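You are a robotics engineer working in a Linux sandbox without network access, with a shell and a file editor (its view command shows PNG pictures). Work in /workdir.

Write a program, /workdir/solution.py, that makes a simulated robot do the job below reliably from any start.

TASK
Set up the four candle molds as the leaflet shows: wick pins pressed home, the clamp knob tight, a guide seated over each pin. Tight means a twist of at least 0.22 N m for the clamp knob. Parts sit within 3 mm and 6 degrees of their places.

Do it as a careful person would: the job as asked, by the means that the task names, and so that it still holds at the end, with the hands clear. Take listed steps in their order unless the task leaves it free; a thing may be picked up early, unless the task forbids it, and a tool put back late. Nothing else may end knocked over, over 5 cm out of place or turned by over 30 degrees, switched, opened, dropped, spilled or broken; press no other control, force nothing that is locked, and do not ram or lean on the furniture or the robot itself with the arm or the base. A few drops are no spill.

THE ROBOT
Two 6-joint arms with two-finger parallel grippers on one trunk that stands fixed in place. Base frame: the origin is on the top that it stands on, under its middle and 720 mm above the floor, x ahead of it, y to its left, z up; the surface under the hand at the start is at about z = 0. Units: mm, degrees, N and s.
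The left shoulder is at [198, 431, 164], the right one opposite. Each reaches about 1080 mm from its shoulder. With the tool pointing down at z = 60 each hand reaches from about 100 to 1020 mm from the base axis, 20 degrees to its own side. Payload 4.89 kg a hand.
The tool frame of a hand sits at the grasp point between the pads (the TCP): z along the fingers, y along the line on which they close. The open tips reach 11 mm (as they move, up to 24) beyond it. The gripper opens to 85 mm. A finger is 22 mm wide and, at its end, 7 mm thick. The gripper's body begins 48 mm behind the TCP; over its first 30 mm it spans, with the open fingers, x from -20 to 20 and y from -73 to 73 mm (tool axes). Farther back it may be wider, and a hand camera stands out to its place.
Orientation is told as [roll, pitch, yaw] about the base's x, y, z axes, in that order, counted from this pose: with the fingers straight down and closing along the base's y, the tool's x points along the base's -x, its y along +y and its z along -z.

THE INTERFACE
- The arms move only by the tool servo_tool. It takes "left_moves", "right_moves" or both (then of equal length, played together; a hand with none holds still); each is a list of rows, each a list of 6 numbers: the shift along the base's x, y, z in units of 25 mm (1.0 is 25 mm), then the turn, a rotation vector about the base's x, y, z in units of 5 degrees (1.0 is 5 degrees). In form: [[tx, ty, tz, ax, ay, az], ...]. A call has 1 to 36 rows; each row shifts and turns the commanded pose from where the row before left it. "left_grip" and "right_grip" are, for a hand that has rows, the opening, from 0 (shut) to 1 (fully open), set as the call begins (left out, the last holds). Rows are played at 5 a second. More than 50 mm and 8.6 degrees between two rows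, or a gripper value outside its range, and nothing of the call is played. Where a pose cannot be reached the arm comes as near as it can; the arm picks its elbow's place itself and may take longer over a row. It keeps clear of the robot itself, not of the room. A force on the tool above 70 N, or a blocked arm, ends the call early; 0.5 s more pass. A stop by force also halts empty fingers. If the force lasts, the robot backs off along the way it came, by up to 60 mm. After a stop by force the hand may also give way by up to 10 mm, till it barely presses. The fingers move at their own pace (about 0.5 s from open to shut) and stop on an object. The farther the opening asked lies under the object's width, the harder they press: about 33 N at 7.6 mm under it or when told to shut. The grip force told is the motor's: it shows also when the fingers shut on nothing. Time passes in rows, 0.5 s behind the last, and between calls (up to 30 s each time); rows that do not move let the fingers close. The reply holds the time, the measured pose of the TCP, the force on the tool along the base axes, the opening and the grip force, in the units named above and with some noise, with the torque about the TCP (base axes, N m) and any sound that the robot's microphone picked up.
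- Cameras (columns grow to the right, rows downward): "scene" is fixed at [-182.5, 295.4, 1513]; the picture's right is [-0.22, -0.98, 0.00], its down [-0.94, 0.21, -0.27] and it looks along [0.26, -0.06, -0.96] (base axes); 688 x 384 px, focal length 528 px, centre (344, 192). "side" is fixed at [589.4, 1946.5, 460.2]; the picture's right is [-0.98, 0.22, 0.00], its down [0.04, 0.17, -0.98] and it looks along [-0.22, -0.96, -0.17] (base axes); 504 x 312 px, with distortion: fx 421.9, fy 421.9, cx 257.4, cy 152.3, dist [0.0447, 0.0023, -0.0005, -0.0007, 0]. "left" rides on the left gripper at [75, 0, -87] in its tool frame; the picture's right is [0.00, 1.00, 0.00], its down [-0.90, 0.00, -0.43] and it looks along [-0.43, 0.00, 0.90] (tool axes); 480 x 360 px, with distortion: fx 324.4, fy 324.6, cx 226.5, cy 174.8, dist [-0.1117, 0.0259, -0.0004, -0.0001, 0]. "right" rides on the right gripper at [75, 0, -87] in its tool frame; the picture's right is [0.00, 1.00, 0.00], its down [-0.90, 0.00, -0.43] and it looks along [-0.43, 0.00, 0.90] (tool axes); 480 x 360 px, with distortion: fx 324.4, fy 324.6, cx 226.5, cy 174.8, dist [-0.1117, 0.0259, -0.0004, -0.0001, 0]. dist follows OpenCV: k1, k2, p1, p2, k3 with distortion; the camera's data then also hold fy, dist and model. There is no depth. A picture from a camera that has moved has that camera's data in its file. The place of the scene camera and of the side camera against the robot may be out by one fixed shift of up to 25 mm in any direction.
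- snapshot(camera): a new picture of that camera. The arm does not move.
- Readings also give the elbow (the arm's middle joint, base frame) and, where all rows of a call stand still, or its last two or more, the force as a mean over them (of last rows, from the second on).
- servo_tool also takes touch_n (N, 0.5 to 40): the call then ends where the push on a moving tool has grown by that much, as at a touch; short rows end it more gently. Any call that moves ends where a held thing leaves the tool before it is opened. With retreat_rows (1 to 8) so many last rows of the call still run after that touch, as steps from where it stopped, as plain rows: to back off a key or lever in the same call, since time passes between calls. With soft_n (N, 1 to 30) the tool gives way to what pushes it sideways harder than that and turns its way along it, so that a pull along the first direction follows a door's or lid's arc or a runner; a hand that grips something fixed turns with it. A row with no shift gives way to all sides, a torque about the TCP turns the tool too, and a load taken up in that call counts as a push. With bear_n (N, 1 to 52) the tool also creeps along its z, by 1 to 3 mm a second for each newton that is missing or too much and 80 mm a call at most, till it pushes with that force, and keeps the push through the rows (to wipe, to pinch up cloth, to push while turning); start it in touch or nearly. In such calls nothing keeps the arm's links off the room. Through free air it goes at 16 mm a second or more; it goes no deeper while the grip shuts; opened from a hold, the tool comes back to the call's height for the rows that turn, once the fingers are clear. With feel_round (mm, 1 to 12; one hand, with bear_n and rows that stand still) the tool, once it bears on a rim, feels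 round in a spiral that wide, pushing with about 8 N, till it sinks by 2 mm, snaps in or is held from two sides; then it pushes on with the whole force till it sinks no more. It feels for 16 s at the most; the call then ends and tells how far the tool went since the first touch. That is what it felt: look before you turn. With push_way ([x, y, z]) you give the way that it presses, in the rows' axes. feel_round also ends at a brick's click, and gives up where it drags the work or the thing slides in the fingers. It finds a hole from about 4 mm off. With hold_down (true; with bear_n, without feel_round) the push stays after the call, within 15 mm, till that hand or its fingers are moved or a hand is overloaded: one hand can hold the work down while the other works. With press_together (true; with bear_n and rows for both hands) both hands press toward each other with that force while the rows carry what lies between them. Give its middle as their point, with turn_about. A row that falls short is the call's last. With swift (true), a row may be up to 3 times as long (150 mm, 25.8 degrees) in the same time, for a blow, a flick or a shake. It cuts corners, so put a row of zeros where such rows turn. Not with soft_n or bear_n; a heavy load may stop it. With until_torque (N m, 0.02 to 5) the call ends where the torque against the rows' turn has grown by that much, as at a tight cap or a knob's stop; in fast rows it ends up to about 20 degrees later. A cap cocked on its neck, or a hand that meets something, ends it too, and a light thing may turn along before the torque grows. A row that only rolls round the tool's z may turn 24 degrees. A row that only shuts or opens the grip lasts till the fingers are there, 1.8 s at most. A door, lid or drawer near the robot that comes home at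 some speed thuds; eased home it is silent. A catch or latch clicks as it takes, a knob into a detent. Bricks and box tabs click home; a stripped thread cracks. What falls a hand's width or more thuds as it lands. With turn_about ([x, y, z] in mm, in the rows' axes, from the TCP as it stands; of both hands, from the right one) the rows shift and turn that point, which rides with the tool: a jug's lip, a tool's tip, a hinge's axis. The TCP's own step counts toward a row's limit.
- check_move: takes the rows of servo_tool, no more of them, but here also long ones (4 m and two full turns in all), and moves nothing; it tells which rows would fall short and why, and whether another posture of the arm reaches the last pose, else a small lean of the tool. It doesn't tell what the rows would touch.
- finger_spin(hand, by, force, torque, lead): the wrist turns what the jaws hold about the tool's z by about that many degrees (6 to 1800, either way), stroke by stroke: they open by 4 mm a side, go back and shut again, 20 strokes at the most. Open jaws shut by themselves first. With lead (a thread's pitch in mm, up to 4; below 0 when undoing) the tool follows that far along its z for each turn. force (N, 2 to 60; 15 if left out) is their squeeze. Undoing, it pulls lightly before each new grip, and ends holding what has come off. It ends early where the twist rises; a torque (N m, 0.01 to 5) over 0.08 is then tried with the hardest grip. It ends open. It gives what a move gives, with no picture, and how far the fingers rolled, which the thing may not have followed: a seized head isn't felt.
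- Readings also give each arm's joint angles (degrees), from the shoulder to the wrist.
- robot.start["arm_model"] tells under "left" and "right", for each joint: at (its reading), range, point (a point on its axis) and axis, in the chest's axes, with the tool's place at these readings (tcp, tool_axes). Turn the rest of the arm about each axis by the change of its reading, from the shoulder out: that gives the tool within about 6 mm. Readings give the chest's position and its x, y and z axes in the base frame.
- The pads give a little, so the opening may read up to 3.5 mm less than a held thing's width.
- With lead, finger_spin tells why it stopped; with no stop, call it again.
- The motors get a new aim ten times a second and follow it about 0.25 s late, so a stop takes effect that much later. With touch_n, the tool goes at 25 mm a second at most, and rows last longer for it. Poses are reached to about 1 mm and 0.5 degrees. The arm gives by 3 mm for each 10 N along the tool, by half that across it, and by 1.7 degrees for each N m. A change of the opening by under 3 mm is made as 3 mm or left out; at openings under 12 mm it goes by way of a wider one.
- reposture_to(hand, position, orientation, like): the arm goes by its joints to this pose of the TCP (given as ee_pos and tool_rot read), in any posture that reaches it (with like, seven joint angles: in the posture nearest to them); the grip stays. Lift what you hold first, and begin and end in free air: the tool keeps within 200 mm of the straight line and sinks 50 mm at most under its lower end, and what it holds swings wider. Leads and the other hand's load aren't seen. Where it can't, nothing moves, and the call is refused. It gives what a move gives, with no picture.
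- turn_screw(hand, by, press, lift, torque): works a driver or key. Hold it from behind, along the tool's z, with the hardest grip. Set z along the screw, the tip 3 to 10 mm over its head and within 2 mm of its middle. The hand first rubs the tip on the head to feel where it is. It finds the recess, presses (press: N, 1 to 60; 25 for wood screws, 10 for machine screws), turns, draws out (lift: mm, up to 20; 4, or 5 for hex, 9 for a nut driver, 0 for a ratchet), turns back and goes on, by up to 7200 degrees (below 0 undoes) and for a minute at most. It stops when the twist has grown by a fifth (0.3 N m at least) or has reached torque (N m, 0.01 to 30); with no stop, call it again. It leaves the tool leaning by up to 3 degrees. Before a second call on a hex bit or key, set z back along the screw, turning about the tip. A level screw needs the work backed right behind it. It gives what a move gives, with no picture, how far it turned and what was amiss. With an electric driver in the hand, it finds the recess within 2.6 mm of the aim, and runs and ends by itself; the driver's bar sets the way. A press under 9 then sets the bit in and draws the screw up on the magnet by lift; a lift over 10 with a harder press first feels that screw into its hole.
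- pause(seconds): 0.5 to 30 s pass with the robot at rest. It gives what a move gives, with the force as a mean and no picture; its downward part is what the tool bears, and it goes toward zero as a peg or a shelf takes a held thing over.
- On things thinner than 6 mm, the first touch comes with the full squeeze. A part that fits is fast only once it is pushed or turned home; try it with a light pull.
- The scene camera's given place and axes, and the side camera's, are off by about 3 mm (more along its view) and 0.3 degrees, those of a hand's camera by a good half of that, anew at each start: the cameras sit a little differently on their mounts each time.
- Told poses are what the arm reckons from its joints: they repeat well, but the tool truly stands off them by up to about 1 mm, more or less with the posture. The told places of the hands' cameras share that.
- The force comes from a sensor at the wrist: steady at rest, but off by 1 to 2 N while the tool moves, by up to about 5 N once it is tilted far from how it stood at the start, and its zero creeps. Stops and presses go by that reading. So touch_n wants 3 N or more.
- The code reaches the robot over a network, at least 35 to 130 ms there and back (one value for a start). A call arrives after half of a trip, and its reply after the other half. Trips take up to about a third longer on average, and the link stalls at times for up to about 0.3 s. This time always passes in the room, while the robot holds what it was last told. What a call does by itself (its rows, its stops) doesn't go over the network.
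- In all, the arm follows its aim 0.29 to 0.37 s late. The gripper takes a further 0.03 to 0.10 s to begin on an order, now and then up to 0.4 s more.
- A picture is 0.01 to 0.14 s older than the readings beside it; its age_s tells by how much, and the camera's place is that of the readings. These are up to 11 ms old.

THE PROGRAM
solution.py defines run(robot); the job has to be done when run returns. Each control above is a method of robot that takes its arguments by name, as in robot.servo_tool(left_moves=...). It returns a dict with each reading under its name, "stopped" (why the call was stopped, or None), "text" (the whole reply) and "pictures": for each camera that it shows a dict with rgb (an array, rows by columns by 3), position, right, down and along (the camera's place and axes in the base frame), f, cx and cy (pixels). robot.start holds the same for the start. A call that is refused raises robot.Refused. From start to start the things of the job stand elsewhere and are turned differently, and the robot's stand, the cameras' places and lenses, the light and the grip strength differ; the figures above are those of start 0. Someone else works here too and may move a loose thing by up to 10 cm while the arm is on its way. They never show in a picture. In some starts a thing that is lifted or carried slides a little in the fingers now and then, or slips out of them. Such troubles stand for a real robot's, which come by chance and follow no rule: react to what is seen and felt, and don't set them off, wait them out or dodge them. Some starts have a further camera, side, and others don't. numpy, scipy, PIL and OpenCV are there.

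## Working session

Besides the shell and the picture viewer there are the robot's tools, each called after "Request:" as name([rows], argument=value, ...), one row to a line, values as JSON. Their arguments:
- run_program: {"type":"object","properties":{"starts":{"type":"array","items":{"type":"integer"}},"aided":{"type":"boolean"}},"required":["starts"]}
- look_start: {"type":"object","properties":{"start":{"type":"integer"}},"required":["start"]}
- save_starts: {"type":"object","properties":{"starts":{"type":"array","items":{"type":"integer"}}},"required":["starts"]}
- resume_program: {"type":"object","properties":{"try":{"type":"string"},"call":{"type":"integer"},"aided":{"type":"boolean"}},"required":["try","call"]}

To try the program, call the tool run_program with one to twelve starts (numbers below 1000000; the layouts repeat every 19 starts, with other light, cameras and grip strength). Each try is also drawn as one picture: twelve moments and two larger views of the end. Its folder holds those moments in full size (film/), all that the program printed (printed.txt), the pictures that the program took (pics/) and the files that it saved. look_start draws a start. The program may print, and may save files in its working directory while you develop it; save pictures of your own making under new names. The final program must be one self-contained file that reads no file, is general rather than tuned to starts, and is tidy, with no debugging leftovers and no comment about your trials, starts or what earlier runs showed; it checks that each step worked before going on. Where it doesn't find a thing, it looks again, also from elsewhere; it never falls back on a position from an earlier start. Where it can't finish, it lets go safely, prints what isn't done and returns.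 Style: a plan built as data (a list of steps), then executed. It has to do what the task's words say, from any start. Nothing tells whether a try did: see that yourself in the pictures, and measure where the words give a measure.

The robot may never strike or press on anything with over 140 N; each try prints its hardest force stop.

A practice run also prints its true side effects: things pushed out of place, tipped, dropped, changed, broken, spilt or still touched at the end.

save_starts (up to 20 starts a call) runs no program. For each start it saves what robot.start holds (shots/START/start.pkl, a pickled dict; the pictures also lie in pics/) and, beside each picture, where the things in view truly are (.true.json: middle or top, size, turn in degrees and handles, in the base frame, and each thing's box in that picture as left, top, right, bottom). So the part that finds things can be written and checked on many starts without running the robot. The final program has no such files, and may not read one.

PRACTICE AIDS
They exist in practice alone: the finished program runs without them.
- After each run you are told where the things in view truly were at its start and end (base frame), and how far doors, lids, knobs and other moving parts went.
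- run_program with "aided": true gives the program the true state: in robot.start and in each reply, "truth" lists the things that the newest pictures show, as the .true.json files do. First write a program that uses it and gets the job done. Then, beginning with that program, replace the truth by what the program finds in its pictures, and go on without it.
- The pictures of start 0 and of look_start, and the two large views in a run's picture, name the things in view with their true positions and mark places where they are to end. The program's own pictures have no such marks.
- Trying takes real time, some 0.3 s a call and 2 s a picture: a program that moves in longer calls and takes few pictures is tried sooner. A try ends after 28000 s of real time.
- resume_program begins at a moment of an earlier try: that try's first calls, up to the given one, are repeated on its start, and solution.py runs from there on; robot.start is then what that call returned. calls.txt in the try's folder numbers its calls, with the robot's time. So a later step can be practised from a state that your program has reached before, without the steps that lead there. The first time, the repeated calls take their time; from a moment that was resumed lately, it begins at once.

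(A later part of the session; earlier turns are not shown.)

Request:
run_program(starts=[119,309,93,95,96,97,98,99,110,111,112,113])

```text
start 119: the program ran to its end; ended at 1502 s after 798 calls; force stops 0; side effects: none; picture: runs/052_start119/film.png
truly, at the start (base frame, mm): mold base middle [275.0, 200.0, 62.0], turned -90.0 degrees; rubber seal middle [402.0, 52.0, 12.0], turned -120.0 degrees; mold tube middle [121.0, 306.0, 38.0], turned -112.0 degrees; pin guide middle [29.0, 90.0, 10.0], turned -131.0 degrees; rubber seal middle [182.0, 427.0, 12.0], turned 16.0 degrees; mold tube middle [445.0, 486.0, 38.0], turned -28.0 degrees; pin guide middle [426.0, 187.0, 10.0], turned 35.0 degrees; rubber seal middle [272.0, 578.0, 12.0], turned 46.0 degrees; mold tube middle [410.0, 638.0, 38.0], turned 16.0 degrees; pin guide middle [201.0, 348.0, 10.0], turned -22.0 degrees; rubber seal middle [143.0, 513.0, 12.0], turned -16.0 degrees; mold tube middle [303.0, 438.0, 38.0], turned -121.0 degrees; pin guide middle [471.0, -113.0, 10.0], turned -76.0 degrees; clamp plate middle [98.0, -216.0, 12.0], turned -178.0 degrees; wick pin middle [257.0, 57.0, 63.0], turned -67.0 degrees; wick pin middle [272.0, 20.0, 63.0], turned -67.0 degrees
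truly, at the end (base frame, mm): mold base middle [275.0, 200.0, 62.0], turned -90.0 degrees; rubber seal middle [317.0, 241.0, 23.0], turned 15.0 degrees; mold tube middle [317.0, 158.0, 63.0], turned 51.0 degrees; pin guide middle [318.0, 157.0, 103.0], turned -135.0 degrees; rubber seal middle [317.0, 158.0, 23.0], turned -9.0 degrees; mold tube middle [233.0, 242.0, 63.0], turned 17.0 degrees; pin guide middle [317.0, 242.0, 103.0], turned -45.0 degrees; rubber seal middle [233.0, 242.0, 23.0], turned 62.0 degrees; mold tube middle [233.0, 158.0, 63.0], turned 46.0 degrees; pin guide middle [233.0, 158.0, 103.0], turned 135.0 degrees; rubber seal middle [233.0, 158.0, 23.0], turned 179.0 degrees; mold tube middle [318.0, 242.0, 63.0], turned 103.0 degrees; pin guide middle [233.0, 243.0, 103.0], turned -135.0 degrees; clamp plate middle [274.0, 200.0, 101.0], turned 180.0 degrees; wick pin middle [317.0, 242.0, 74.0], turned 66.0 degrees; wick pin middle [233.0, 242.0, 74.0], turned -23.0 degrees
seat rubber seal 3: the fingers met something beside the rubber seal
the mold tube is not where it should be
stand mold tube 4: the left arm can't go where it is sent
The four molds are set up.

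start 309: the program ran to its end; ended at 2002 s after 987 calls; force stops 0; side effects: none; picture: runs/052_start309/film.png
truly, at the start (base frame, mm): mold base middle [275.0, 200.0, 62.0], turned -90.0 degrees; rubber seal middle [402.0, 52.0, 12.0], turned -120.0 degrees; mold tube middle [121.0, 306.0, 38.0], turned -112.0 degrees; pin guide middle [29.0, 90.0, 10.0], turned -131.0 degrees; rubber seal middle [182.0, 427.0, 12.0], turned 16.0 degrees; mold tube middle [445.0, 486.0, 38.0], turned -28.0 degrees; pin guide middle [426.0, 187.0, 10.0], turned 35.0 degrees; rubber seal middle [272.0, 578.0, 12.0], turned 46.0 degrees; mold tube middle [410.0, 638.0, 38.0], turned 16.0 degrees; pin guide middle [201.0, 348.0, 10.0], turned -22.0 degrees; rubber seal middle [143.0, 513.0, 12.0], turned -16.0 degrees; mold tube middle [303.0, 438.0, 38.0], turned -121.0 degrees; pin guide middle [471.0, -113.0, 10.0], turned -76.0 degrees; clamp plate middle [98.0, -216.0, 12.0], turned -178.0 degrees; wick pin middle [257.0, 57.0, 63.0], turned -67.0 degrees; wick pin middle [272.0, 20.0, 63.0], turned -67.0 degrees
truly, at the end (base frame, mm): mold base middle [275.0, 200.0, 62.0], turned -90.0 degrees; rubber seal middle [317.0, 243.0, 23.0], turned 16.0 degrees; mold tube middle [233.0, 243.0, 63.0], turned -6.0 degrees; pin guide middle [318.0, 158.0, 103.0], turned -135.0 degrees; rubber seal middle [317.0, 159.0, 23.0], turned -35.0 degrees; mold tube middle [317.0, 158.0, 63.0], turned -5.0 degrees; pin guide middle [317.0, 243.0, 103.0], turned -45.0 degrees; rubber seal middle [233.0, 243.0, 23.0], turned 62.0 degrees; mold tube middle [317.0, 243.0, 63.0], turned 76.0 degrees; pin guide middle [233.0, 158.0, 103.0], turned -45.0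 degrees; rubber seal middle [233.0, 159.0, 23.0], turned -46.0 degrees; mold tube middle [233.0, 158.0, 63.0], turned -112.0 degrees; pin guide middle [233.0, 243.0, 103.0], turned -135.0 degrees; clamp plate middle [275.0, 201.0, 101.0], turned -180.0 degrees; wick pin middle [317.0, 243.0, 74.0], turned -113.0 degrees; wick pin middle [233.0, 243.0, 74.0], turned -22.0 degrees
insert wick pin 4: the wick pin has left the right hand
insert wick pin 4: the wick pin has left the left hand
stand mold tube 1: the mold tube is not where it should be
stand mold tube 1: the mold tube has left the left hand
stand mold tube 2: the mold tube has left the left hand
The four molds are set up.

start 93: the program ran to its end; ended at 1428 s after 712 calls; force stops 0; side effects: none; picture: runs/052_start93/film.png
truly, at the start (base frame, mm): mold base middle [395.0, 135.0, 62.0], turned -89.0 degrees; rubber seal middle [296.0, 427.0, 12.0], turned 155.0 degrees; mold tube middle [249.0, 116.0, 38.0], turned 79.0 degrees; pin guide middle [306.0, -196.0, 10.0], turned -173.0 degrees; rubber seal middle [122.0, 158.0, 12.0], turned -23.0 degrees; mold tube middle [233.0, 279.0, 38.0], turned 132.0 degrees; pin guide middle [459.0, -251.0, 10.0], turned 114.0 degrees; rubber seal middle [135.0, 255.0, 12.0], turned 143.0 degrees; mold tube middle [183.0, 388.0, 38.0], turned 152.0 degrees; pin guide middle [110.0, 42.0, 10.0], turned -58.0 degrees; rubber seal middle [375.0, 280.0, 12.0], turned -54.0 degrees; mold tube middle [223.0, 592.0, 38.0], turned -106.0 degrees; pin guide middle [375.0, -111.0, 10.0], turned 116.0 degrees; clamp plate middle [126.0, -229.0, 12.0], turned -108.0 degrees; clamp knob middle [481.0, -168.0, 13.0], turned 20.0 degrees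; pillar candle middle [690.0, -400.0, 60.0], turned -90.0 degrees
truly, at the end (base frame, mm): mold base middle [395.0, 134.0, 62.0], turned -89.0 degrees; rubber seal middle [439.0, 93.0, 23.0], turned -144.0 degrees; mold tube middle [438.0, 177.0, 63.0], turned 21.0 degrees; pin guide middle [352.0, 176.0, 103.0], turned 46.0 degrees; rubber seal middle [354.0, 91.0, 23.0], turned 114.0 degrees; mold tube middle [352.0, 176.0, 63.0], turned -137.0 degrees; pin guide middle [354.0, 92.0, 103.0], turned 136.0 degrees; rubber seal middle [352.0, 176.0, 23.0], turned 24.0 degrees; mold tube middle [439.0, 93.0, 63.0], turned -118.0 degrees; pin guide middle [440.0, 93.0, 103.0], turned -134.0 degrees; rubber seal middle [437.0, 177.0, 23.0], turned 37.0 degrees; mold tube middle [354.0, 91.0, 63.0], turned -89.0 degrees; pin guide middle [438.0, 177.0, 103.0], turned 136.0 degrees; clamp plate middle [396.0, 134.0, 101.0], turned -89.0 degrees; wick pin middle [437.0, 177.0, 74.0], turned -112.0 degrees; wick pin middle [352.0, 176.0, 74.0], turned 157.0 degrees
seat pin guide 2: the pin guide has left the right hand
The four molds are set up.

start 95: the program ran to its end; ended at 1613 s after 820 calls; force stops 0; side effects: none; picture: runs/052_start95/film.png
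truly, at the start (base frame, mm): mold base middle [285.0, 202.0, 62.0], turned -94.0 degrees; rubber seal middle [171.0, 609.0, 12.0], turned 1.0 degrees; mold tube middle [414.0, 521.0, 38.0], turned -76.0 degrees; pin guide middle [131.0, -51.0, 10.0], turned -67.0 degrees; rubber seal middle [89.0, 270.0, 12.0], turned -82.0 degrees; mold tube middle [445.0, 294.0, 38.0], turned 20.0 degrees; pin guide middle [121.0, 187.0, 10.0], turned 112.0 degrees; rubber seal middle [198.0, 406.0, 12.0], turned -24.0 degrees; mold tube middle [319.0, 424.0, 38.0], turned 88.0 degrees; pin guide middle [477.0, -160.0, 10.0], turned 85.0 degrees; rubber seal middle [306.0, 672.0, 12.0], turned -4.0 degrees; mold tube middle [164.0, 510.0, 38.0], turned 118.0 degrees; pin guide middle [455.0, 146.0, 10.0], turned 56.0 degrees; clamp plate middle [101.0, -197.0, 12.0], turned 9.0 degrees; clamp knob middle [473.0, 48.0, 13.0], turned -121.0 degrees; leaflet middle [626.0, 259.0, 133.0], turned -86.0 degrees
truly, at the end (base frame, mm): mold base middle [285.0, 202.0, 62.0], turned -94.0 degrees; rubber seal middle [330.0, 241.0, 23.0], turned -1.0 degrees; mold tube middle [325.0, 157.0, 63.0], turned -65.0 degrees; pin guide middle [325.0, 157.0, 103.0], turned 41.0 degrees; rubber seal middle [246.0, 247.0, 23.0], turned 139.0 degrees; mold tube middle [241.0, 163.0, 63.0], turned 90.0 degrees; pin guide middle [246.0, 247.0, 103.0], turned 41.0 degrees; rubber seal middle [325.0, 157.0, 23.0], turned 106.0 degrees; mold tube middle [246.0, 247.0, 63.0], turned 145.0 degrees; pin guide middle [330.0, 241.0, 103.0], turned -49.0 degrees; rubber seal middle [241.0, 163.0, 23.0], turned 8.0 degrees; mold tube middle [331.0, 242.0, 63.0], turned -94.0 degrees; pin guide middle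 [240.0, 163.0, 103.0], turned 131.0 degrees; clamp plate middle [286.0, 202.0, 101.0], turned -3.0 degrees; wick pin middle [246.0, 247.0, 74.0], turned -25.0 degrees; wick pin middle [241.0, 163.0, 75.0], turned -115.0 degrees
stand mold tube 1: the mold tube is not where it should be
lay on the clamp plate: the clamp plate does not go home
The four molds are set up.

start 96: the program ran to its end; ended at 1238 s after 619 calls; force stops 0; side effects: none; picture: runs/052_start96/film.png
truly, at the start (base frame, mm): mold base middle [393.0, -41.0, 62.0], turned -71.0 degrees; rubber seal middle [497.0, 318.0, 12.0], turned -162.0 degrees; mold tube middle [178.0, 41.0, 38.0], turned 72.0 degrees; pin guide middle [474.0, -252.0, 10.0], turned 150.0 degrees; rubber seal middle [316.0, 163.0, 12.0], turned -102.0 degrees; mold tube middle [72.0, 133.0, 38.0], turned -57.0 degrees; pin guide middle [495.0, -320.0, 10.0], turned 84.0 degrees; rubber seal middle [92.0, 286.0, 12.0], turned 107.0 degrees; mold tube middle [296.0, 251.0, 38.0], turned 123.0 degrees; pin guide middle [350.0, -225.0, 10.0], turned 28.0 degrees; rubber seal middle [217.0, 348.0, 12.0], turned 15.0 degrees; mold tube middle [273.0, 505.0, 38.0], turned -100.0 degrees; pin guide middle [90.0, -100.0, 10.0], turned 38.0 degrees; clamp plate middle [263.0, -395.0, 12.0], turned -65.0 degrees; wick pin middle [224.0, -248.0, 63.0], turned -85.0 degrees; clamp knob middle [186.0, -38.0, 13.0], turned 124.0 degrees
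truly, at the end (base frame, mm): mold base middle [392.0, -41.0, 62.0], turned -71.0 degrees; rubber seal middle [338.0, -15.0, 23.0], turned -112.0 degrees; mold tube middle [419.0, 13.0, 63.0], turned 47.0 degrees; pin guide middle [367.0, -94.0, 103.0], turned -25.0 degrees; rubber seal middle [418.0, 13.0, 23.0], turned 39.0 degrees; mold tube middle [367.0, -95.0, 63.0], turned 52.0 degrees; pin guide middle [447.0, -67.0, 103.0], turned -116.0 degrees; rubber seal middle [446.0, -67.0, 23.0], turned 24.0 degrees; mold tube middle [338.0, -15.0, 63.0], turned -171.0 degrees; pin guide middle [419.0, 13.0, 103.0], turned -26.0 degrees; rubber seal middle [367.0, -95.0, 23.0], turned -41.0 degrees; mold tube middle [446.0, -67.0, 63.0], turned 178.0 degrees; pin guide middle [338.0, -14.0, 103.0], turned -116.0 degrees; clamp plate middle [392.0, -41.0, 101.0], turned 19.0 degrees; wick pin middle [419.0, 13.0, 74.0], turned 103.0 degrees; wick pin middle [338.0, -15.0, 74.0], turned -6.0 degrees
The four molds are set up.

start 97: the program ran to its end; ended at 1380 s after 655 calls; force stops 0; side effects: none; picture: runs/052_start97/film.png
truly, at the start (base frame, mm): mold base middle [309.0, 125.0, 62.0], turned 90.0 degrees; rubber seal middle [435.0, 478.0, 12.0], turned 169.0 degrees; mold tube middle [196.0, 316.0, 38.0], turned -34.0 degrees; pin guide middle [143.0, -32.0, 10.0], turned 156.0 degrees; rubber seal middle [391.0, 294.0, 12.0], turned -28.0 degrees; mold tube middle [231.0, 451.0, 38.0], turned 82.0 degrees; pin guide middle [427.0, -178.0, 10.0], turned 10.0 degrees; rubber seal middle [80.0, 184.0, 12.0], turned -12.0 degrees; mold tube middle [326.0, 526.0, 38.0], turned 175.0 degrees; pin guide middle [179.0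, 135.0, 10.0], turned -65.0 degrees; rubber seal middle [198.0, 542.0, 12.0], turned 149.0 degrees; mold tube middle [291.0, 258.0, 38.0], turned -87.0 degrees; pin guide middle [182.0, -193.0, 10.0], turned -143.0 degrees; clamp plate middle [417.0, -336.0, 12.0], turned -174.0 degrees; wick pin middle [275.0, -100.0, 63.0], turned -69.0 degrees; wick pin middle [289.0, -138.0, 63.0], turned -69.0 degrees
truly, at the end (base frame, mm): mold base middle [309.0, 126.0, 62.0], turned 90.0 degrees; rubber seal middle [267.0, 83.0, 23.0], turned -146.0 degrees; mold tube middle [266.0, 168.0, 63.0], turned 177.0 degrees; pin guide middle [266.0, 168.0, 103.0], turned 45.0 degrees; rubber seal middle [351.0, 168.0, 23.0], turned 63.0 degrees; mold tube middle [351.0, 84.0, 63.0], turned -8.0 degrees; pin guide middle [351.0, 83.0, 103.0], turned -135.0 degrees; rubber seal middle [267.0, 168.0, 23.0], turned -147.0 degrees; mold tube middle [267.0, 83.0, 63.0], turned -140.0 degrees; pin guide middle [351.0, 169.0, 103.0], turned 135.0 degrees; rubber seal middle [351.0, 84.0, 23.0], turned 30.0 degrees; mold tube middle [351.0, 168.0, 63.0], turned -179.0 degrees; pin guide middle [267.0, 83.0, 103.0], turned -45.0 degrees; clamp plate middle [309.0, 126.0, 101.0], turned -90.0 degrees; wick pin middle [351.0, 168.0, 74.0], turned 38.0 degrees; wick pin middle [267.0, 168.0, 74.0], turned 113.0 degrees
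The four molds are set up.

start 98: the program ran to its end; ended at 1308 s after 629 calls; force stops 0; side effects: none; picture: runs/052_start98/film.png
truly, at the start (base frame, mm): mold base middle [275.0, 107.0, 62.0], turned -87.0 degrees; rubber seal middle [451.0, 367.0, 12.0], turned 92.0 degrees; mold tube middle [416.0, 261.0, 38.0], turned -87.0 degrees; pin guide middle [147.0, -36.0, 10.0], turned -120.0 degrees; rubber seal middle [62.0, 192.0, 12.0], turned 93.0 degrees; mold tube middle [316.0, 485.0, 38.0], turned -101.0 degrees; pin guide middle [526.0, -287.0, 10.0], turned 5.0 degrees; rubber seal middle [5.0, 290.0, 12.0], turned 124.0 degrees; mold tube middle [262.0, 377.0, 38.0], turned 17.0 degrees; pin guide middle [405.0, -41.0, 10.0], turned -157.0 degrees; rubber seal middle [530.0, 429.0, 12.0], turned -67.0 degrees; mold tube middle [256.0, 260.0, 38.0], turned 2.0 degrees; pin guide middle [426.0, 153.0, 10.0], turned -142.0 degrees; clamp plate middle [254.0, -344.0, 12.0], turned 1.0 degrees; wick pin middle [308.0, -72.0, 63.0], turned -99.0 degrees; wick pin middle [301.0, -111.0, 63.0], turned -99.0 degrees
truly, at the end (base frame, mm): mold base middle [274.0, 107.0, 62.0], turned -87.0 degrees; rubber seal middle [314.0, 152.0, 23.0], turned 171.0 degrees; mold tube middle [230.0, 147.0, 63.0], turned -24.0 degrees; pin guide middle [229.0, 147.0, 103.0], turned 48.0 degrees; rubber seal middle [230.0, 147.0, 23.0], turned -38.0 degrees; mold tube middle [318.0, 67.0, 63.0], turned -143.0 degrees; pin guide middle [319.0, 67.0, 103.0], turned -132.0 degrees; rubber seal middle [319.0, 68.0, 23.0], turned 53.0 degrees; mold tube middle [235.0, 62.0, 63.0], turned -176.0 degrees; pin guide middle [235.0, 62.0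, 103.0], turned -41.0 degrees; rubber seal middle [234.0, 62.0, 23.0], turned -4.0 degrees; mold tube middle [314.0, 152.0, 63.0], turned -85.0 degrees; pin guide middle [314.0, 151.0, 103.0], turned 139.0 degrees; clamp plate middle [274.0, 107.0, 101.0], turned 3.0 degrees; wick pin middle [314.0, 152.0, 74.0], turned 26.0 degrees; wick pin middle [230.0, 147.0, 74.0], turned 115.0 degrees
The four molds are set up.

start 99: the program ran to its end; ended at 1621 s after 799 calls; force stops 0; side effects: none; picture: runs/052_start99/film.png
truly, at the start (base frame, mm): mold base middle [275.0, 200.0, 62.0], turned -90.0 degrees; rubber seal middle [180.0, 477.0, 12.0], turned 155.0 degrees; mold tube middle [132.0, 228.0, 38.0], turned -64.0 degrees; pin guide middle [328.0, 3.0, 10.0], turned -164.0 degrees; rubber seal middle [207.0, 370.0, 12.0], turned 58.0 degrees; mold tube middle [314.0, 371.0, 38.0], turned 85.0 degrees; pin guide middle [80.0, 135.0, 10.0], turned 79.0 degrees; rubber seal middle [387.0, 650.0, 12.0], turned -150.0 degrees; mold tube middle [412.0, 279.0, 38.0], turned -68.0 degrees; pin guide middle [328.0, -98.0, 10.0], turned -27.0 degrees; rubber seal middle [307.0, 520.0, 12.0], turned -159.0 degrees; mold tube middle [411.0, 384.0, 38.0], turned -153.0 degrees; pin guide middle [536.0, -25.0, 10.0], turned 127.0 degrees; clamp plate middle [216.0, -254.0, 12.0], turned -85.0 degrees; wick pin middle [208.0, -54.0, 63.0], turned -100.0 degrees; clamp knob middle [427.0, 1.0, 13.0], turned 155.0 degrees
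truly, at the end (base frame, mm): mold base middle [275.0, 200.0, 62.0], turned -90.0 degrees; rubber seal middle [317.0, 158.0, 23.0], turned -128.0 degrees; mold tube middle [233.0, 158.0, 63.0], turned -56.0 degrees; pin guide middle [318.0, 241.0, 103.0], turned 135.0 degrees; rubber seal middle [317.0, 242.0, 23.0], turned 120.0 degrees; mold tube middle [233.0, 242.0, 63.0], turned -111.0 degrees; pin guide middle [233.0, 242.0, 103.0], turned -135.0 degrees; rubber seal middle [233.0, 158.0, 23.0], turned -141.0 degrees; mold tube middle [318.0, 242.0, 63.0], turned 148.0 degrees; pin guide middle [232.0, 158.0, 103.0], turned -46.0 degrees; rubber seal middle [233.0, 243.0, 23.0], turned 157.0 degrees; mold tube middle [317.0, 157.0, 63.0], turned 168.0 degrees; pin guide middle [318.0, 157.0, 103.0], turned -135.0 degrees; clamp plate middle [275.0, 200.0, 101.0], turned -90.0 degrees; wick pin middle [318.0, 242.0, 74.0], turned 25.0 degrees; wick pin middle [233.0, 242.0, 75.0], turned -22.0 degrees
insert wick pin 4: the wick pin has left the right hand
stand mold tube 2: the mold tube has left the left hand
stand mold tube 3: the mold tube has left the left hand
stand mold tube 4: the mold tube is not where it should be
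put on the clamp knob: the clamp knob is not where it should be
The four molds are set up.

start 110: the program ran to its end; ended at 1377 s after 696 calls; force stops 0; side effects: none; picture: runs/052_start110/film.png
truly, at the start (base frame, mm): mold base middle [271.0, -11.0, 62.0], turned -87.0 degrees; rubber seal middle [254.0, 149.0, 12.0], turned -21.0 degrees; mold tube middle [362.0, 318.0, 38.0], turned -103.0 degrees; pin guide middle [372.0, 145.0, 10.0], turned -13.0 degrees; rubber seal middle [93.0, 221.0, 12.0], turned -166.0 degrees; mold tube middle [363.0, 228.0, 38.0], turned -116.0 degrees; pin guide middle [405.0, -158.0, 10.0], turned -29.0 degrees; rubber seal middle [187.0, 310.0, 12.0], turned 16.0 degrees; mold tube middle [450.0, 103.0, 38.0], turned -175.0 degrees; pin guide middle [211.0, -147.0, 10.0], turned 27.0 degrees; rubber seal middle [279.0, 458.0, 12.0], turned 157.0 degrees; mold tube middle [448.0, 348.0, 38.0], turned 47.0 degrees; pin guide middle [451.0, -63.0, 10.0], turned 159.0 degrees; clamp plate middle [289.0, -372.0, 12.0], turned 31.0 degrees; wick pin middle [131.0, -82.0, 63.0], turned -88.0 degrees; wick pin middle [132.0, -122.0, 63.0], turned -88.0 degrees
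truly, at the end (base frame, mm): mold base middle [271.0, -11.0, 62.0], turned -87.0 degrees; rubber seal middle [311.0, 34.0, 23.0], turned 103.0 degrees; mold tube middle [232.0, -55.0, 63.0], turned -78.0 degrees; pin guide middle [310.0, 33.0, 103.0], turned -42.0 degrees; rubber seal middle [226.0, 29.0, 23.0], turned 64.0 degrees; mold tube middle [227.0, 29.0, 63.0], turned -54.0 degrees; pin guide middle [231.0, -55.0, 103.0], turned 138.0 degrees; rubber seal middle [231.0, -55.0, 23.0], turned -41.0 degrees; mold tube middle [311.0, 34.0, 63.0], turned 113.0 degrees; pin guide middle [227.0, 28.0, 103.0], turned -132.0 degrees; rubber seal middle [316.0, -50.0, 23.0], turned 78.0 degrees; mold tube middle [316.0, -50.0, 63.0], turned -105.0 degrees; pin guide middle [316.0, -50.0, 103.0], turned -132.0 degrees; clamp plate middle [271.0, -11.0, 101.0], turned 93.0 degrees; wick pin middle [311.0, 34.0, 74.0], turned 26.0 degrees; wick pin middle [227.0, 29.0, 74.0], turned 116.0 degrees
seat rubber seal 4: the rubber seal is not where it should be
stand mold tube 3: the mold tube has left the left hand
The four molds are set up.

start 111: the program ran to its end; ended at 1429 s after 679 calls; force stops 0; side effects: none; picture: runs/052_start111/film.png
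truly, at the start (base frame, mm): mold base middle [218.0, -88.0, 62.0], turned -91.0 degrees; rubber seal middle [360.0, -44.0, 12.0], turned -166.0 degrees; mold tube middle [220.0, 65.0, 38.0], turned -48.0 degrees; pin guide middle [173.0, -287.0, 10.0], turned -26.0 degrees; rubber seal middle [188.0, 198.0, 12.0], turned 44.0 degrees; mold tube middle [66.0, 118.0, 38.0], turned 150.0 degrees; pin guide middle [303.0, -480.0, 10.0], turned -158.0 degrees; rubber seal middle [281.0, 300.0, 12.0], turned -72.0 degrees; mold tube middle [324.0, 67.0, 38.0], turned -121.0 degrees; pin guide middle [405.0, -164.0, 10.0], turned -173.0 degrees; rubber seal middle [412.0, 106.0, 12.0], turned 156.0 degrees; mold tube middle [192.0, 323.0, 38.0], turned -146.0 degrees; pin guide middle [443.0, -43.0, 10.0], turned 166.0 degrees; clamp plate middle [480.0, -469.0, 12.0], turned -126.0 degrees; wick pin middle [283.0, -238.0, 63.0], turned -90.0 degrees; wick pin middle [283.0, -278.0, 63.0], turned -90.0 degrees
truly, at the end (base frame, mm): mold base middle [217.0, -88.0, 62.0], turned -91.0 degrees; rubber seal middle [176.0, -44.0, 23.0], turned 104.0 degrees; mold tube middle [176.0, -45.0, 63.0], turned -19.0 degrees; pin guide middle [176.0, -44.0, 103.0], turned 43.0 degrees; rubber seal middle [174.0, -129.0, 23.0], turned -136.0 degrees; mold tube middle [258.0, -131.0, 63.0], turned -167.0 degrees; pin guide middle [261.0, -47.0, 103.0], turned -47.0 degrees; rubber seal middle [261.0, -47.0, 23.0], turned -15.0 degrees; mold tube middle [173.0, -129.0, 63.0], turned -62.0 degrees; pin guide middle [173.0, -129.0, 103.0], turned 133.0 degrees; rubber seal middle [258.0, -131.0, 23.0], turned 154.0 degrees; mold tube middle [261.0, -47.0, 63.0], turned -88.0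 degrees; pin guide middle [258.0, -131.0, 103.0], turned -137.0 degrees; clamp plate middle [217.0, -88.0, 101.0], turned -92.0 degrees; wick pin middle [176.0, -44.0, 75.0], turned 113.0 degrees; wick pin middle [174.0, -129.0, 74.0], turned 42.0 degrees
seat rubber seal 2: the rubber seal is not where it should be
put on the clamp knob: the clamp knob is not where it should be
The four molds are set up.

start 112: the program ran to its end; ended at 1324 s after 662 calls; force stops 0; side effects: none; picture: runs/052_start112/film.png
truly, at the start (base frame, mm): mold base middle [395.0, 135.0, 62.0], turned -89.0 degrees; rubber seal middle [296.0, 427.0, 12.0], turned 155.0 degrees; mold tube middle [249.0, 116.0, 38.0], turned 79.0 degrees; pin guide middle [306.0, -196.0, 10.0], turned -173.0 degrees; rubber seal middle [122.0, 158.0, 12.0], turned -23.0 degrees; mold tube middle [233.0, 279.0, 38.0], turned 132.0 degrees; pin guide middle [459.0, -251.0, 10.0], turned 114.0 degrees; rubber seal middle [135.0, 255.0, 12.0], turned 143.0 degrees; mold tube middle [183.0, 388.0, 38.0], turned 152.0 degrees; pin guide middle [110.0, 42.0, 10.0], turned -58.0 degrees; rubber seal middle [375.0, 280.0, 12.0], turned -54.0 degrees; mold tube middle [223.0, 592.0, 38.0], turned -106.0 degrees; pin guide middle [375.0, -111.0, 10.0], turned 116.0 degrees; clamp plate middle [126.0, -229.0, 12.0], turned -108.0 degrees; wick pin middle [230.0, 27.0, 63.0], turned -87.0 degrees; wick pin middle [232.0, -13.0, 63.0], turned -87.0 degrees
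truly, at the end (base frame, mm): mold base middle [395.0, 135.0, 62.0], turned -89.0 degrees; rubber seal middle [438.0, 93.0, 23.0], turned -144.0 degrees; mold tube middle [437.0, 177.0, 63.0], turned 20.0 degrees; pin guide middle [352.0, 176.0, 103.0], turned 46.0 degrees; rubber seal middle [354.0, 91.0, 23.0], turned 113.0 degrees; mold tube middle [352.0, 176.0, 63.0], turned -137.0 degrees; pin guide middle [353.0, 91.0, 103.0], turned 136.0 degrees; rubber seal middle [352.0, 176.0, 23.0], turned 24.0 degrees; mold tube middle [438.0, 93.0, 63.0], turned -118.0 degrees; pin guide middle [438.0, 93.0, 103.0], turned -134.0 degrees; rubber seal middle [437.0, 177.0, 23.0], turned 36.0 degrees; mold tube middle [354.0, 91.0, 63.0], turned -89.0 degrees; pin guide middle [436.0, 177.0, 103.0], turned 136.0 degrees; clamp plate middle [395.0, 134.0, 101.0], turned -89.0 degrees; wick pin middle [437.0, 177.0, 74.0], turned -114.0 degrees; wick pin middle [352.0, 176.0, 74.0], turned 161.0 degrees
The four molds are set up.

start 113: the program ran to its end; ended at 1510 s after 711 calls; force stops 0; side effects: none; picture: runs/052_start113/film.png
truly, at the start (base frame, mm): mold base middle [299.0, 201.0, 62.0], turned 7.0 degrees; rubber seal middle [435.0, 348.0, 12.0], turned -116.0 degrees; mold tube middle [62.0, 228.0, 38.0], turned -124.0 degrees; pin guide middle [97.0, 113.0, 10.0], turned 154.0 degrees; rubber seal middle [255.0, 350.0, 12.0], turned 116.0 degrees; mold tube middle [452.0, 130.0, 38.0], turned -68.0 degrees; pin guide middle [407.0, -77.0, 10.0], turned 163.0 degrees; rubber seal middle [413.0, 633.0, 12.0], turned 15.0 degrees; mold tube middle [319.0, 503.0, 38.0], turned -110.0 degrees; pin guide middle [61.0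, -85.0, 10.0], turned -104.0 degrees; rubber seal middle [436.0, 451.0, 12.0], turned 72.0 degrees; mold tube middle [116.0, 538.0, 38.0], turned -28.0 degrees; pin guide middle [359.0, 48.0, 10.0], turned 28.0 degrees; clamp plate middle [386.0, -208.0, 12.0], turned 104.0 degrees; wick pin middle [281.0, 50.0, 63.0], turned -114.0 degrees; wick pin middle [265.0, 13.0, 63.0], turned -114.0 degrees
truly, at the end (base frame, mm): mold base middle [299.0, 202.0, 62.0], turned 7.0 degrees; rubber seal middle [252.0, 239.0, 23.0], turned -107.0 degrees; mold tube middle [252.0, 238.0, 63.0], turned 108.0 degrees; pin guide middle [252.0, 239.0, 103.0], turned -128.0 degrees; rubber seal middle [336.0, 249.0, 23.0], turned -132.0 degrees; mold tube middle [336.0, 248.0, 63.0], turned -137.0 degrees; pin guide middle [263.0, 154.0, 103.0], turned 142.0 degrees; rubber seal middle [346.0, 164.0, 23.0], turned -6.0 degrees; mold tube middle [263.0, 154.0, 63.0], turned -74.0 degrees; pin guide middle [346.0, 164.0, 103.0], turned -128.0 degrees; rubber seal middle [262.0, 154.0, 23.0], turned 123.0 degrees; mold tube middle [345.0, 164.0, 63.0], turned -7.0 degrees; pin guide middle [336.0, 248.0, 103.0], turned -38.0 degrees; clamp plate middle [299.0, 201.0, 101.0], turned -173.0 degrees; wick pin middle [336.0, 249.0, 75.0], turned 28.0 degrees; wick pin middle [252.0, 239.0, 74.0], turned -14.0 degrees
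seat pin guide 1: the pin guide does not go home
The four molds are set up.
```

```bash
cd /workdir; ls runs | tail -16 | tr '\n' ' '; echo; cut -c1-60 /tmp/off_a.txt | awk '{print $1,$2}' | tr '\n' ';'; echo; tail -n 12 /tmp/fall_a.txt | cut -c1-160; tail -n 8 /tmp/fall_b.txt | cut -c1-160; pgrep -af 'off.py|fall.py'
```

```text
047_start91 047_start92 047_start93 047_start94 052_start110 052_start111 052_start112 052_start113 052_start119 052_start309 052_start93 052_start95 052_start96 052_start97 052_start98 052_start99 
0 ok;1 ok;2 ok;3 ok;4 ok;5 ok;6 ok;7 ok;8 ok;9 ok;14 ok;16 ok;15 ok;13 ok;12 ok;10 ok;11 ok;18 ok;17 ok;
48 2 clamp knob [0. 1. 0.] [447. 173.] ok knL2n > knL cpu 4
49 0 pin guide [0. 0. 1.] [342. -96.] ok guR cpu 1
50 14 rubber seal [0. 0. 1.] [ 74. 114.] ok seL cpu 3
51 7 wick pin [1. 0. 0.] [299.   7.] FAIL clear the mold base: the pin guide can't be taken out of the way  cpu 1
52 18 mold tube [1. 0. 0.] [447. 213.] ok tuL2 > tuL cpu 4
53 14 clamp knob [ 0.  0. -1.] [ 416. -193.] ok knR2 > knR2 > knR2 > knR cpu 5
54 5 pin guide [0. 1. 0.] [ 591. -146.] ok guR1 > guR cpu 2
55 18 rubber seal [0. 0. 1.] [352. 350.] ok seL cpu 3
56 6 wick pin [1. 0. 0.] [335.  51.] ok piL1 cpu 17
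57 1 mold tube [1. 0. 0.] [255. 107.] ok tuL2 > tuL cpu 3
58 9 clamp knob [ 0.  0. -1.] [173.  58.] ok knL2 > knR2 > knR cpu 5
59 14 pin guide [ 0.   1.  -0.2] [ 435. -393.] ok guR1 > guR cpu 2
112 3 mold tube [1. 0. 0.] [235. 402.] ok tuL2 > tuL2 > tuL cpu 9
113 5 clamp knob [ 0.  0. -1.] [136. -43.] ok knR2 > knL2 > knR cpu 16
114 3 pin guide [0. 0. 1.] [162. -45.] ok guR cpu 2
115 11 rubber seal [ 0.  0. -1.] [461. 104.] ok seL2 > seL1 > seR cpu 7
116 4 wick pin [1. 0. 0.] [327.  24.] ok guL1 > piL1 cpu 57
117 2 mold tube [1. 0. 0.] [428. 363.] ok tuL2 > tuL cpu 6
118 7 clamp knob [0. 0. 1.] [136. 268.] FAIL clear the mold base: the pin guide can't be taken out of the way  cpu 1
119 8 pin guide [ 0.   1.  -0.2] [ 382. -392.] ok guR1 > guR1 > guR cpu 4
```

```bash
cd /workdir; cat dev/lg.sh; for s in 119 95 113; do echo "--- $s"; grep -n -B7 -A3 -E '^!! (seat rubber seal 3: the fingers|stand mold tube 4: the left arm can|lay on|seat pin guide 1)' runs/052_start$s/log.txt | cut -c1-230; done
```

```text
#!/bin/bash
# lg.sh rundir [from-regex] [lines]
grep -av "as much as\|force on the tool\|^   sighting\|^   ends\|^left_\|^right_\|^chest\|^clock\|^stopped\|^$" /workdir/runs/$1/log.txt | cut -c1-210 | awk '/^  \[v/{printf "%s",$1; next}{print}' | awk -v r="${2:-.}" -v n="${3:-1000}" '!on && $0~r{on=1} on && c++<n'
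--- 119
83-set aside (375.0 375.0 0.0 | 0.0 0.1 -75.0) (383.5 370.1 24.9 | 0.0 45.0 -29.8)
84-   stop left stopped in row 15 (left hand): the force on the tool changed by as much as was asked; the  50.5 (382.9 369.9 24.8 | -0.2 44.8 -29.6) [-2.7  1.5  1.5] 262.3
85-  put at (374.4 374.6 -0.1 | 0.1 -0.2 -74.6)
86-take rubber seal left (374.4 374.6 28.3 | 0.0 0.0 0.4) 0 77.0 [0. 0. 1.] 265.2
87-  [v027 left]
88-  sight rubber seal (-0.1 0.7 0.0 | 0.0 0.0 -0.0) 0.95 1.0
89-   stop left stopped in row 7 (left hand): the force on the tool changed by as much as was asked; the c 77.5 (376.2 375.3 47.2 | 0.1 0.2 0.5) [0.2 1.2 0.7] 281.2
90:!! seat rubber seal 3: the fingers met something beside the rubber seal
91-== find what is lost 284 real 516 cpu 28
92-  examine [375. 375.   0.]
93-  [v028 left]
--
264-  [v070 left]
265-  sight mold tube (0.0 -0.2 0.0 | 0.0 0.0 0.0) 0.9 1.0
266-  closed 53.7 21.7 [-1.41  1.97  3.37] (124.0 299.7 68.2 | -0.3 45.1 -75.2)
267-set aside (165.1 29.9 -0.0 | -0.0 -0.2 -30.0) (163.7 24.7 68.2 | 0.0 45.0 -105.0)
268-   stop left stopped in row 15 (left hand): the force on the tool changed by as much as was asked; the  53.7 (164.4 24.8 68.2 | -0.1 44.8 -105.3) [-0.3  2.2  4.1] 788.0
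269-  put at (165.7 29.8 -0.0 | -0.3 -0.2 -30.2)
270-   SHORT left True ['left hand out of reach, approached as far as the arm can: row 3 (row 3: the arm would meet the other arm; short by 16.0 mm and 0.0 degrees)'] [[ 73. 592. 123.  40.  22. -24.]]
271:!! stand mold tube 4: the left arm can't go where it is sent
272-== stand mold tube 4 791 real 1423 cpu 54
273-take mold tube left (165.7 29.8 70.6 | 0.0 0.0 -75.2) 0 78.0 [0. 0. 1.] 790.7
274-  [v071 left]
--- 95
297-   stop right stopped in row 5 (right hand): the force on the tool changed by as much as was asked; the  26.1 (284.8 201.4 128.5 | 0.8 -1.0 42.7) [-0.1 -0.8  1.1] 928.5
298-  lowered 5.3 True [ 0.9 -1.5] [-0.1 -0.8  1.1] 26.1
299-   stop right stopped in row 10 (right hand): it sank and bears again, or is held from two sides; the co 26.1 (284.9 202.1 127.4 | 0.3 -0.5 42.8) [-0.04 -0.62  6.9 ] 934.0
300-  felt 4.2 [ 1.  -0.8] [-0.04 -0.62  6.9 ] stopped in row 10 (right hand): it sank and bears again, or is held from two sides; the commanded pose is now the measured one
301-set aside (374.9 -315.0 0.7 | -0.4 0.2 -60.0) (375.0 -314.7 32.9 | 0.0 0.0 -14.9)
302-   stop right stopped in row 15 (right hand): the force on the tool changed by as much as was asked; the 26.1 (375.2 -314.4 31.4 | 0.3 -0.2 -15.1) [ 0.1 -0.2  1. ] 957.5
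303-  put at (375.3 -314.6 -0.8 | -0.0 0.3 -60.2)
304:!! lay on the clamp plate: the clamp plate does not go home
305-== find what is lost 960 real 1691 cpu 54
306-  examine [284. 203.  91.]
307-  [v076 left]
--- 113
280-   stop left stopped in row 5 (left hand): the force on the tool changed by as much as was asked; the c 56.2 (335.4 247.4 122.1 | 0.1 0.1 -124.8) [-0.9  0.4  0.7] 1124.3
281-  lowered 3.0 True [0.4 0.5] [-0.9  0.4  0.7] 56.2
282-   stop left stopped in row 10 (left hand): it sank and bears again, or is held from two sides; the com 56.2 (335.7 249.8 122.2 | 0.5 -0.2 -122.8) [-2.16  2.64  7.97] 1128.8
283-  felt 3.1 [0.7 2.9] [-2.16  2.64  7.97] stopped in row 10 (left hand): it sank and bears again, or is held from two sides; the commanded pose is now the measured one
284-set aside (435.0 60.0 0.0 | -0.0 -0.1 -60.0) (433.6 58.7 25.6 | 0.0 0.0 -150.2)
285-   stop left stopped in row 14 (left hand): the force on the tool changed by as much as was asked; the  56.2 (433.4 58.9 28.1 | 0.0 0.1 -150.5) [-0.8  1.1  1.9] 1149.0
286-  put at (434.8 60.2 2.5 | 0.1 -0.1 -60.3)
287:!! seat pin guide 1: the pin guide does not go home
288-== find what is lost 1152 real 2262 cpu 45
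289-  examine [336. 249.  94.]
290-  [v074 left]
```

```bash
cd /workdir; grep -c ' ok ' /tmp/fall_a.txt /tmp/fall_b.txt; grep -h FAIL /tmp/fall_?.txt | cut -c1-150; sed -n 274,300p runs/052_start95/log.txt | cut -c1-200 | grep -v '^   stop'; echo; sed -n 258,283p runs/052_start113/log.txt | cut -c1-200| grep -v '^   stop'
```

```text
/tmp/fall_a.txt:56
/tmp/fall_b.txt:58
6 8 wick pin [1. 0. 0.] [   0. -155.] FAIL insert wick pin 4: the right arm finds no clear way piR1 > cpu 4
9 8 pin guide [0. 0. 1.] [ 330. -106.] FAIL seat pin guide 4: no pin guide can be brought to its place  cpu 1
36 7 wick pin [1. 0. 0.] [120. -32.] FAIL clear the mold base: the pin guide can't be taken out of the way  cpu 1
51 7 wick pin [1. 0. 0.] [299.   7.] FAIL clear the mold base: the pin guide can't be taken out of the way  cpu 1
68 9 clamp knob [0. 1. 0.] [382. 146.] FAIL put on the clamp knob: no clamp knob can be brought to its place  cpu 2
118 7 clamp knob [0. 0. 1.] [136. 268.] FAIL clear the mold base: the pin guide can't be taken out of the way  cpu 1
set aside (315.0 -270.0 0.0 | 0.0 0.0 -30.0) (324.6 -267.4 37.8 | -0.0 30.0 15.4)
  put at (314.6 -269.9 0.2 | 0.3 -0.0 -30.1)
take clamp plate right (314.6 -269.9 31.6 | 0.0 0.0 14.9) 0 48.0 [0. 0. 1.] 854.7
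  [v073 right]
  sight clamp plate (-0.3 -0.5 0.0 | 0.0 0.0 -0.0) 1.0 0.85
  [v074 right]
  sight clamp plate (-0.0 -0.1 0.0 | 0.0 0.0 0.0) 0.92 0.68
  closed 26.1 25.0 [ 0.31 -0.32  0.52] (313.7 -269.9 32.2 | 0.1 -0.4 15.0)
  [v075 right]
  in hand (-0.0 -0.3 -0.0 | -0.0 0.0 -0.0) 0.87 [0.89, 0.89, 0.4, 0.39] 26.1
  sight mold base (-0.2 1.7 0.0 | 0.0 0.0 1.4) 0.89 0.23
  lowered 33.3 True [-0.1  1. ] [ 0.1 -0.1  0.1] 26.1
  felt 18.2 [ 0.1 -0.9] [-0.19 -0.97  4.5 ] stopped in row 10 (right hand): it sank and bears again, or is held from two sides; the commanded pose is now the measured one
  lowered 18.2 True [ 0.2 -1.2] [ 0.2 -0.2  1.2] 26.1
  felt 18.2 [ 0.1 -1.2] [-0.7 -0.8  5.2] None
  lowered 18.0 True [-0.1 -1. ] [ 0.1 -0.3  0.6] 26.1
  felt 6.0 [ 0.7 -1.5] [ 0.44 -0.8   3.94] stopped in row 10 (right hand): it sank and bears again, or is held from two sides; the commanded pose is now the measured one
  lowered 5.3 True [ 0.9 -1.5] [-0.1 -0.8  1.1] 26.1
  felt 4.2 [ 1.  -0.8] [-0.04 -0.62  6.9 ] stopped in row 10 (right hand): it sank and bears again, or is held from two sides; the commanded pose is now the measured one

  knob (-0.0 0.0 112.9 | 0.0 0.0 9.0) 0.8405797101449275
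== seat pin guide 1 1061 real 1978 cpu 42
take pin guide left (360.4 48.0 25.7 | 0.0 0.0 -61.1) 0 80.0 [0. 0. 1.] 1060.6
  [v071 left]
  sight pin guide (-0.6 0.8 0.0 | 0.0 0.0 -0.4) 0.93 1.0
  [v072 left]
  sight pin guide (0.2 -0.2 0.0 | 0.0 0.0 0.1) 0.91 1.0
  closed 56.2 25.4 [-1.41  1.01  1.1 ] (359.1 48.3 25.6 | -0.1 -0.0 -61.6)
  [v073 left]
  in hand (2.1 -0.5 -0.0 | 0.0 0.0 -0.0) 0.89 [0.81, 0.81, 0.34, 0.34] 56.2
  sight mold base (0.2 -0.3 0.0 | 0.0 0.0 0.1) 0.73 0.7
  lowered 6.8 True [-0.1  0.4] [-0.6  1.6  0.1] 56.2
  felt 3.1 [0.4 2.4] [-1.37  2.03  7.52] stopped in row 10 (left hand): it sank and bears again, or is held from two sides; the commanded pose is now the measured one
  lowered 3.1 True [0.2 2.3] [-0.5  0.6  1. ] 56.2
  felt 3.1 [0.5 2.2] [-1.5  0.8  6.2] None
  lowered 3.1 True [0.4 2.4] [-0.8  1.1  1.3] 56.2
  felt 3.1 [0.4 0.5] [-1.35  0.59  8.54] stopped in row 10 (left hand): it sank and bears again, or is held from two sides; the commanded pose is now the measured one
  lowered 3.0 True [0.4 0.5] [-0.9  0.4  0.7] 56.2
  felt 3.1 [0.7 2.9] [-2.16  2.64  7.97] stopped in row 10 (left hand): it sank and bears again, or is held from two sides; the commanded pose is now the measured one
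```

```bash
cd /workdir; for k in "clamp plate" "pin guide" "mold tube" "rubber seal" "clamp knob"; do echo "$k"; for f in runs/04[2-7]_*/log.txt runs/052_*/log.txt; do awk -v k="$k" '/^== /{on=index($0,k)>0} on&&/^  lowered/{printf "%s ",$2} on&&/^== /{printf "|"}' $f; done | tr '|' '\n' | awk 'NF{n[NF]++; if(NF>1) s=s "[" $0 "] "; else v[int($1+100.5)-100]++} END{for(i in n) printf "n%d:%d ",i,n[i]; printf "\n single: "; for(i=-8;i<8;i++) if(v[i]) printf "%d:%d ",i,v[i]; print "\n " s}'; done
```

```text
clamp plate
n1:24 n2:18 n3:6 n4:2 
 single: -2:2 -1:20 0:2 
 [4.8 -0.1 ] [8.2 -0.1 ] [18.4 13.3 -0.8 ] [9.1 -0.9 ] [5.7 -2.7 ] [18.6 -1.1 ] [4.6 -1.0 ] [18.3 6.1 -1.3 ] [18.5 -1.1 ] [18.4 -1.3 ] [23.1 10.1 -0.7 ] [18.5 -1.0 ] [18.5 -1.3 ] [18.2 13.2 -1.4 ] [27.4 -1.5 ] [18.3 -1.0 ] [18.7 -0.9 ] [18.6 -1.0 ] [19.2 10.7 6.3 -0.3 ] [8.9 -1.4 ] [18.2 13.4 -1.1 ] [18.2 -1.3 ] [18.2 -1.2 ] [33.3 18.2 18.0 5.3 ] [18.0 12.9 -1.5 ] [18.1 -1.3 ] 
pin guide
n1:195 n4:3 
 single: 0:130 1:53 2:6 3:6 
 [3.4 3.8 3.7 3.2 ] [3.1 5.8 3.8 1.6 ] [6.8 3.1 3.1 3.0 ] 
mold tube
n1:191 n2:3 n3:1 
 single: -1:2 0:183 1:6 
 [5.3 0.4 ] [6.1 1.6 ] [6.2 5.1 3.4 ] [8.8 -2.2 ] 
rubber seal
n1:206 n2:2 
 single: 0:167 1:6 2:28 3:4 4:1 
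 [4.1 -1.0 ] [4.2 -0.8 ] 
clamp knob
n1:53 
 single: -8:3 -7:1 -1:1 0:42 1:4 2:2 
 
```

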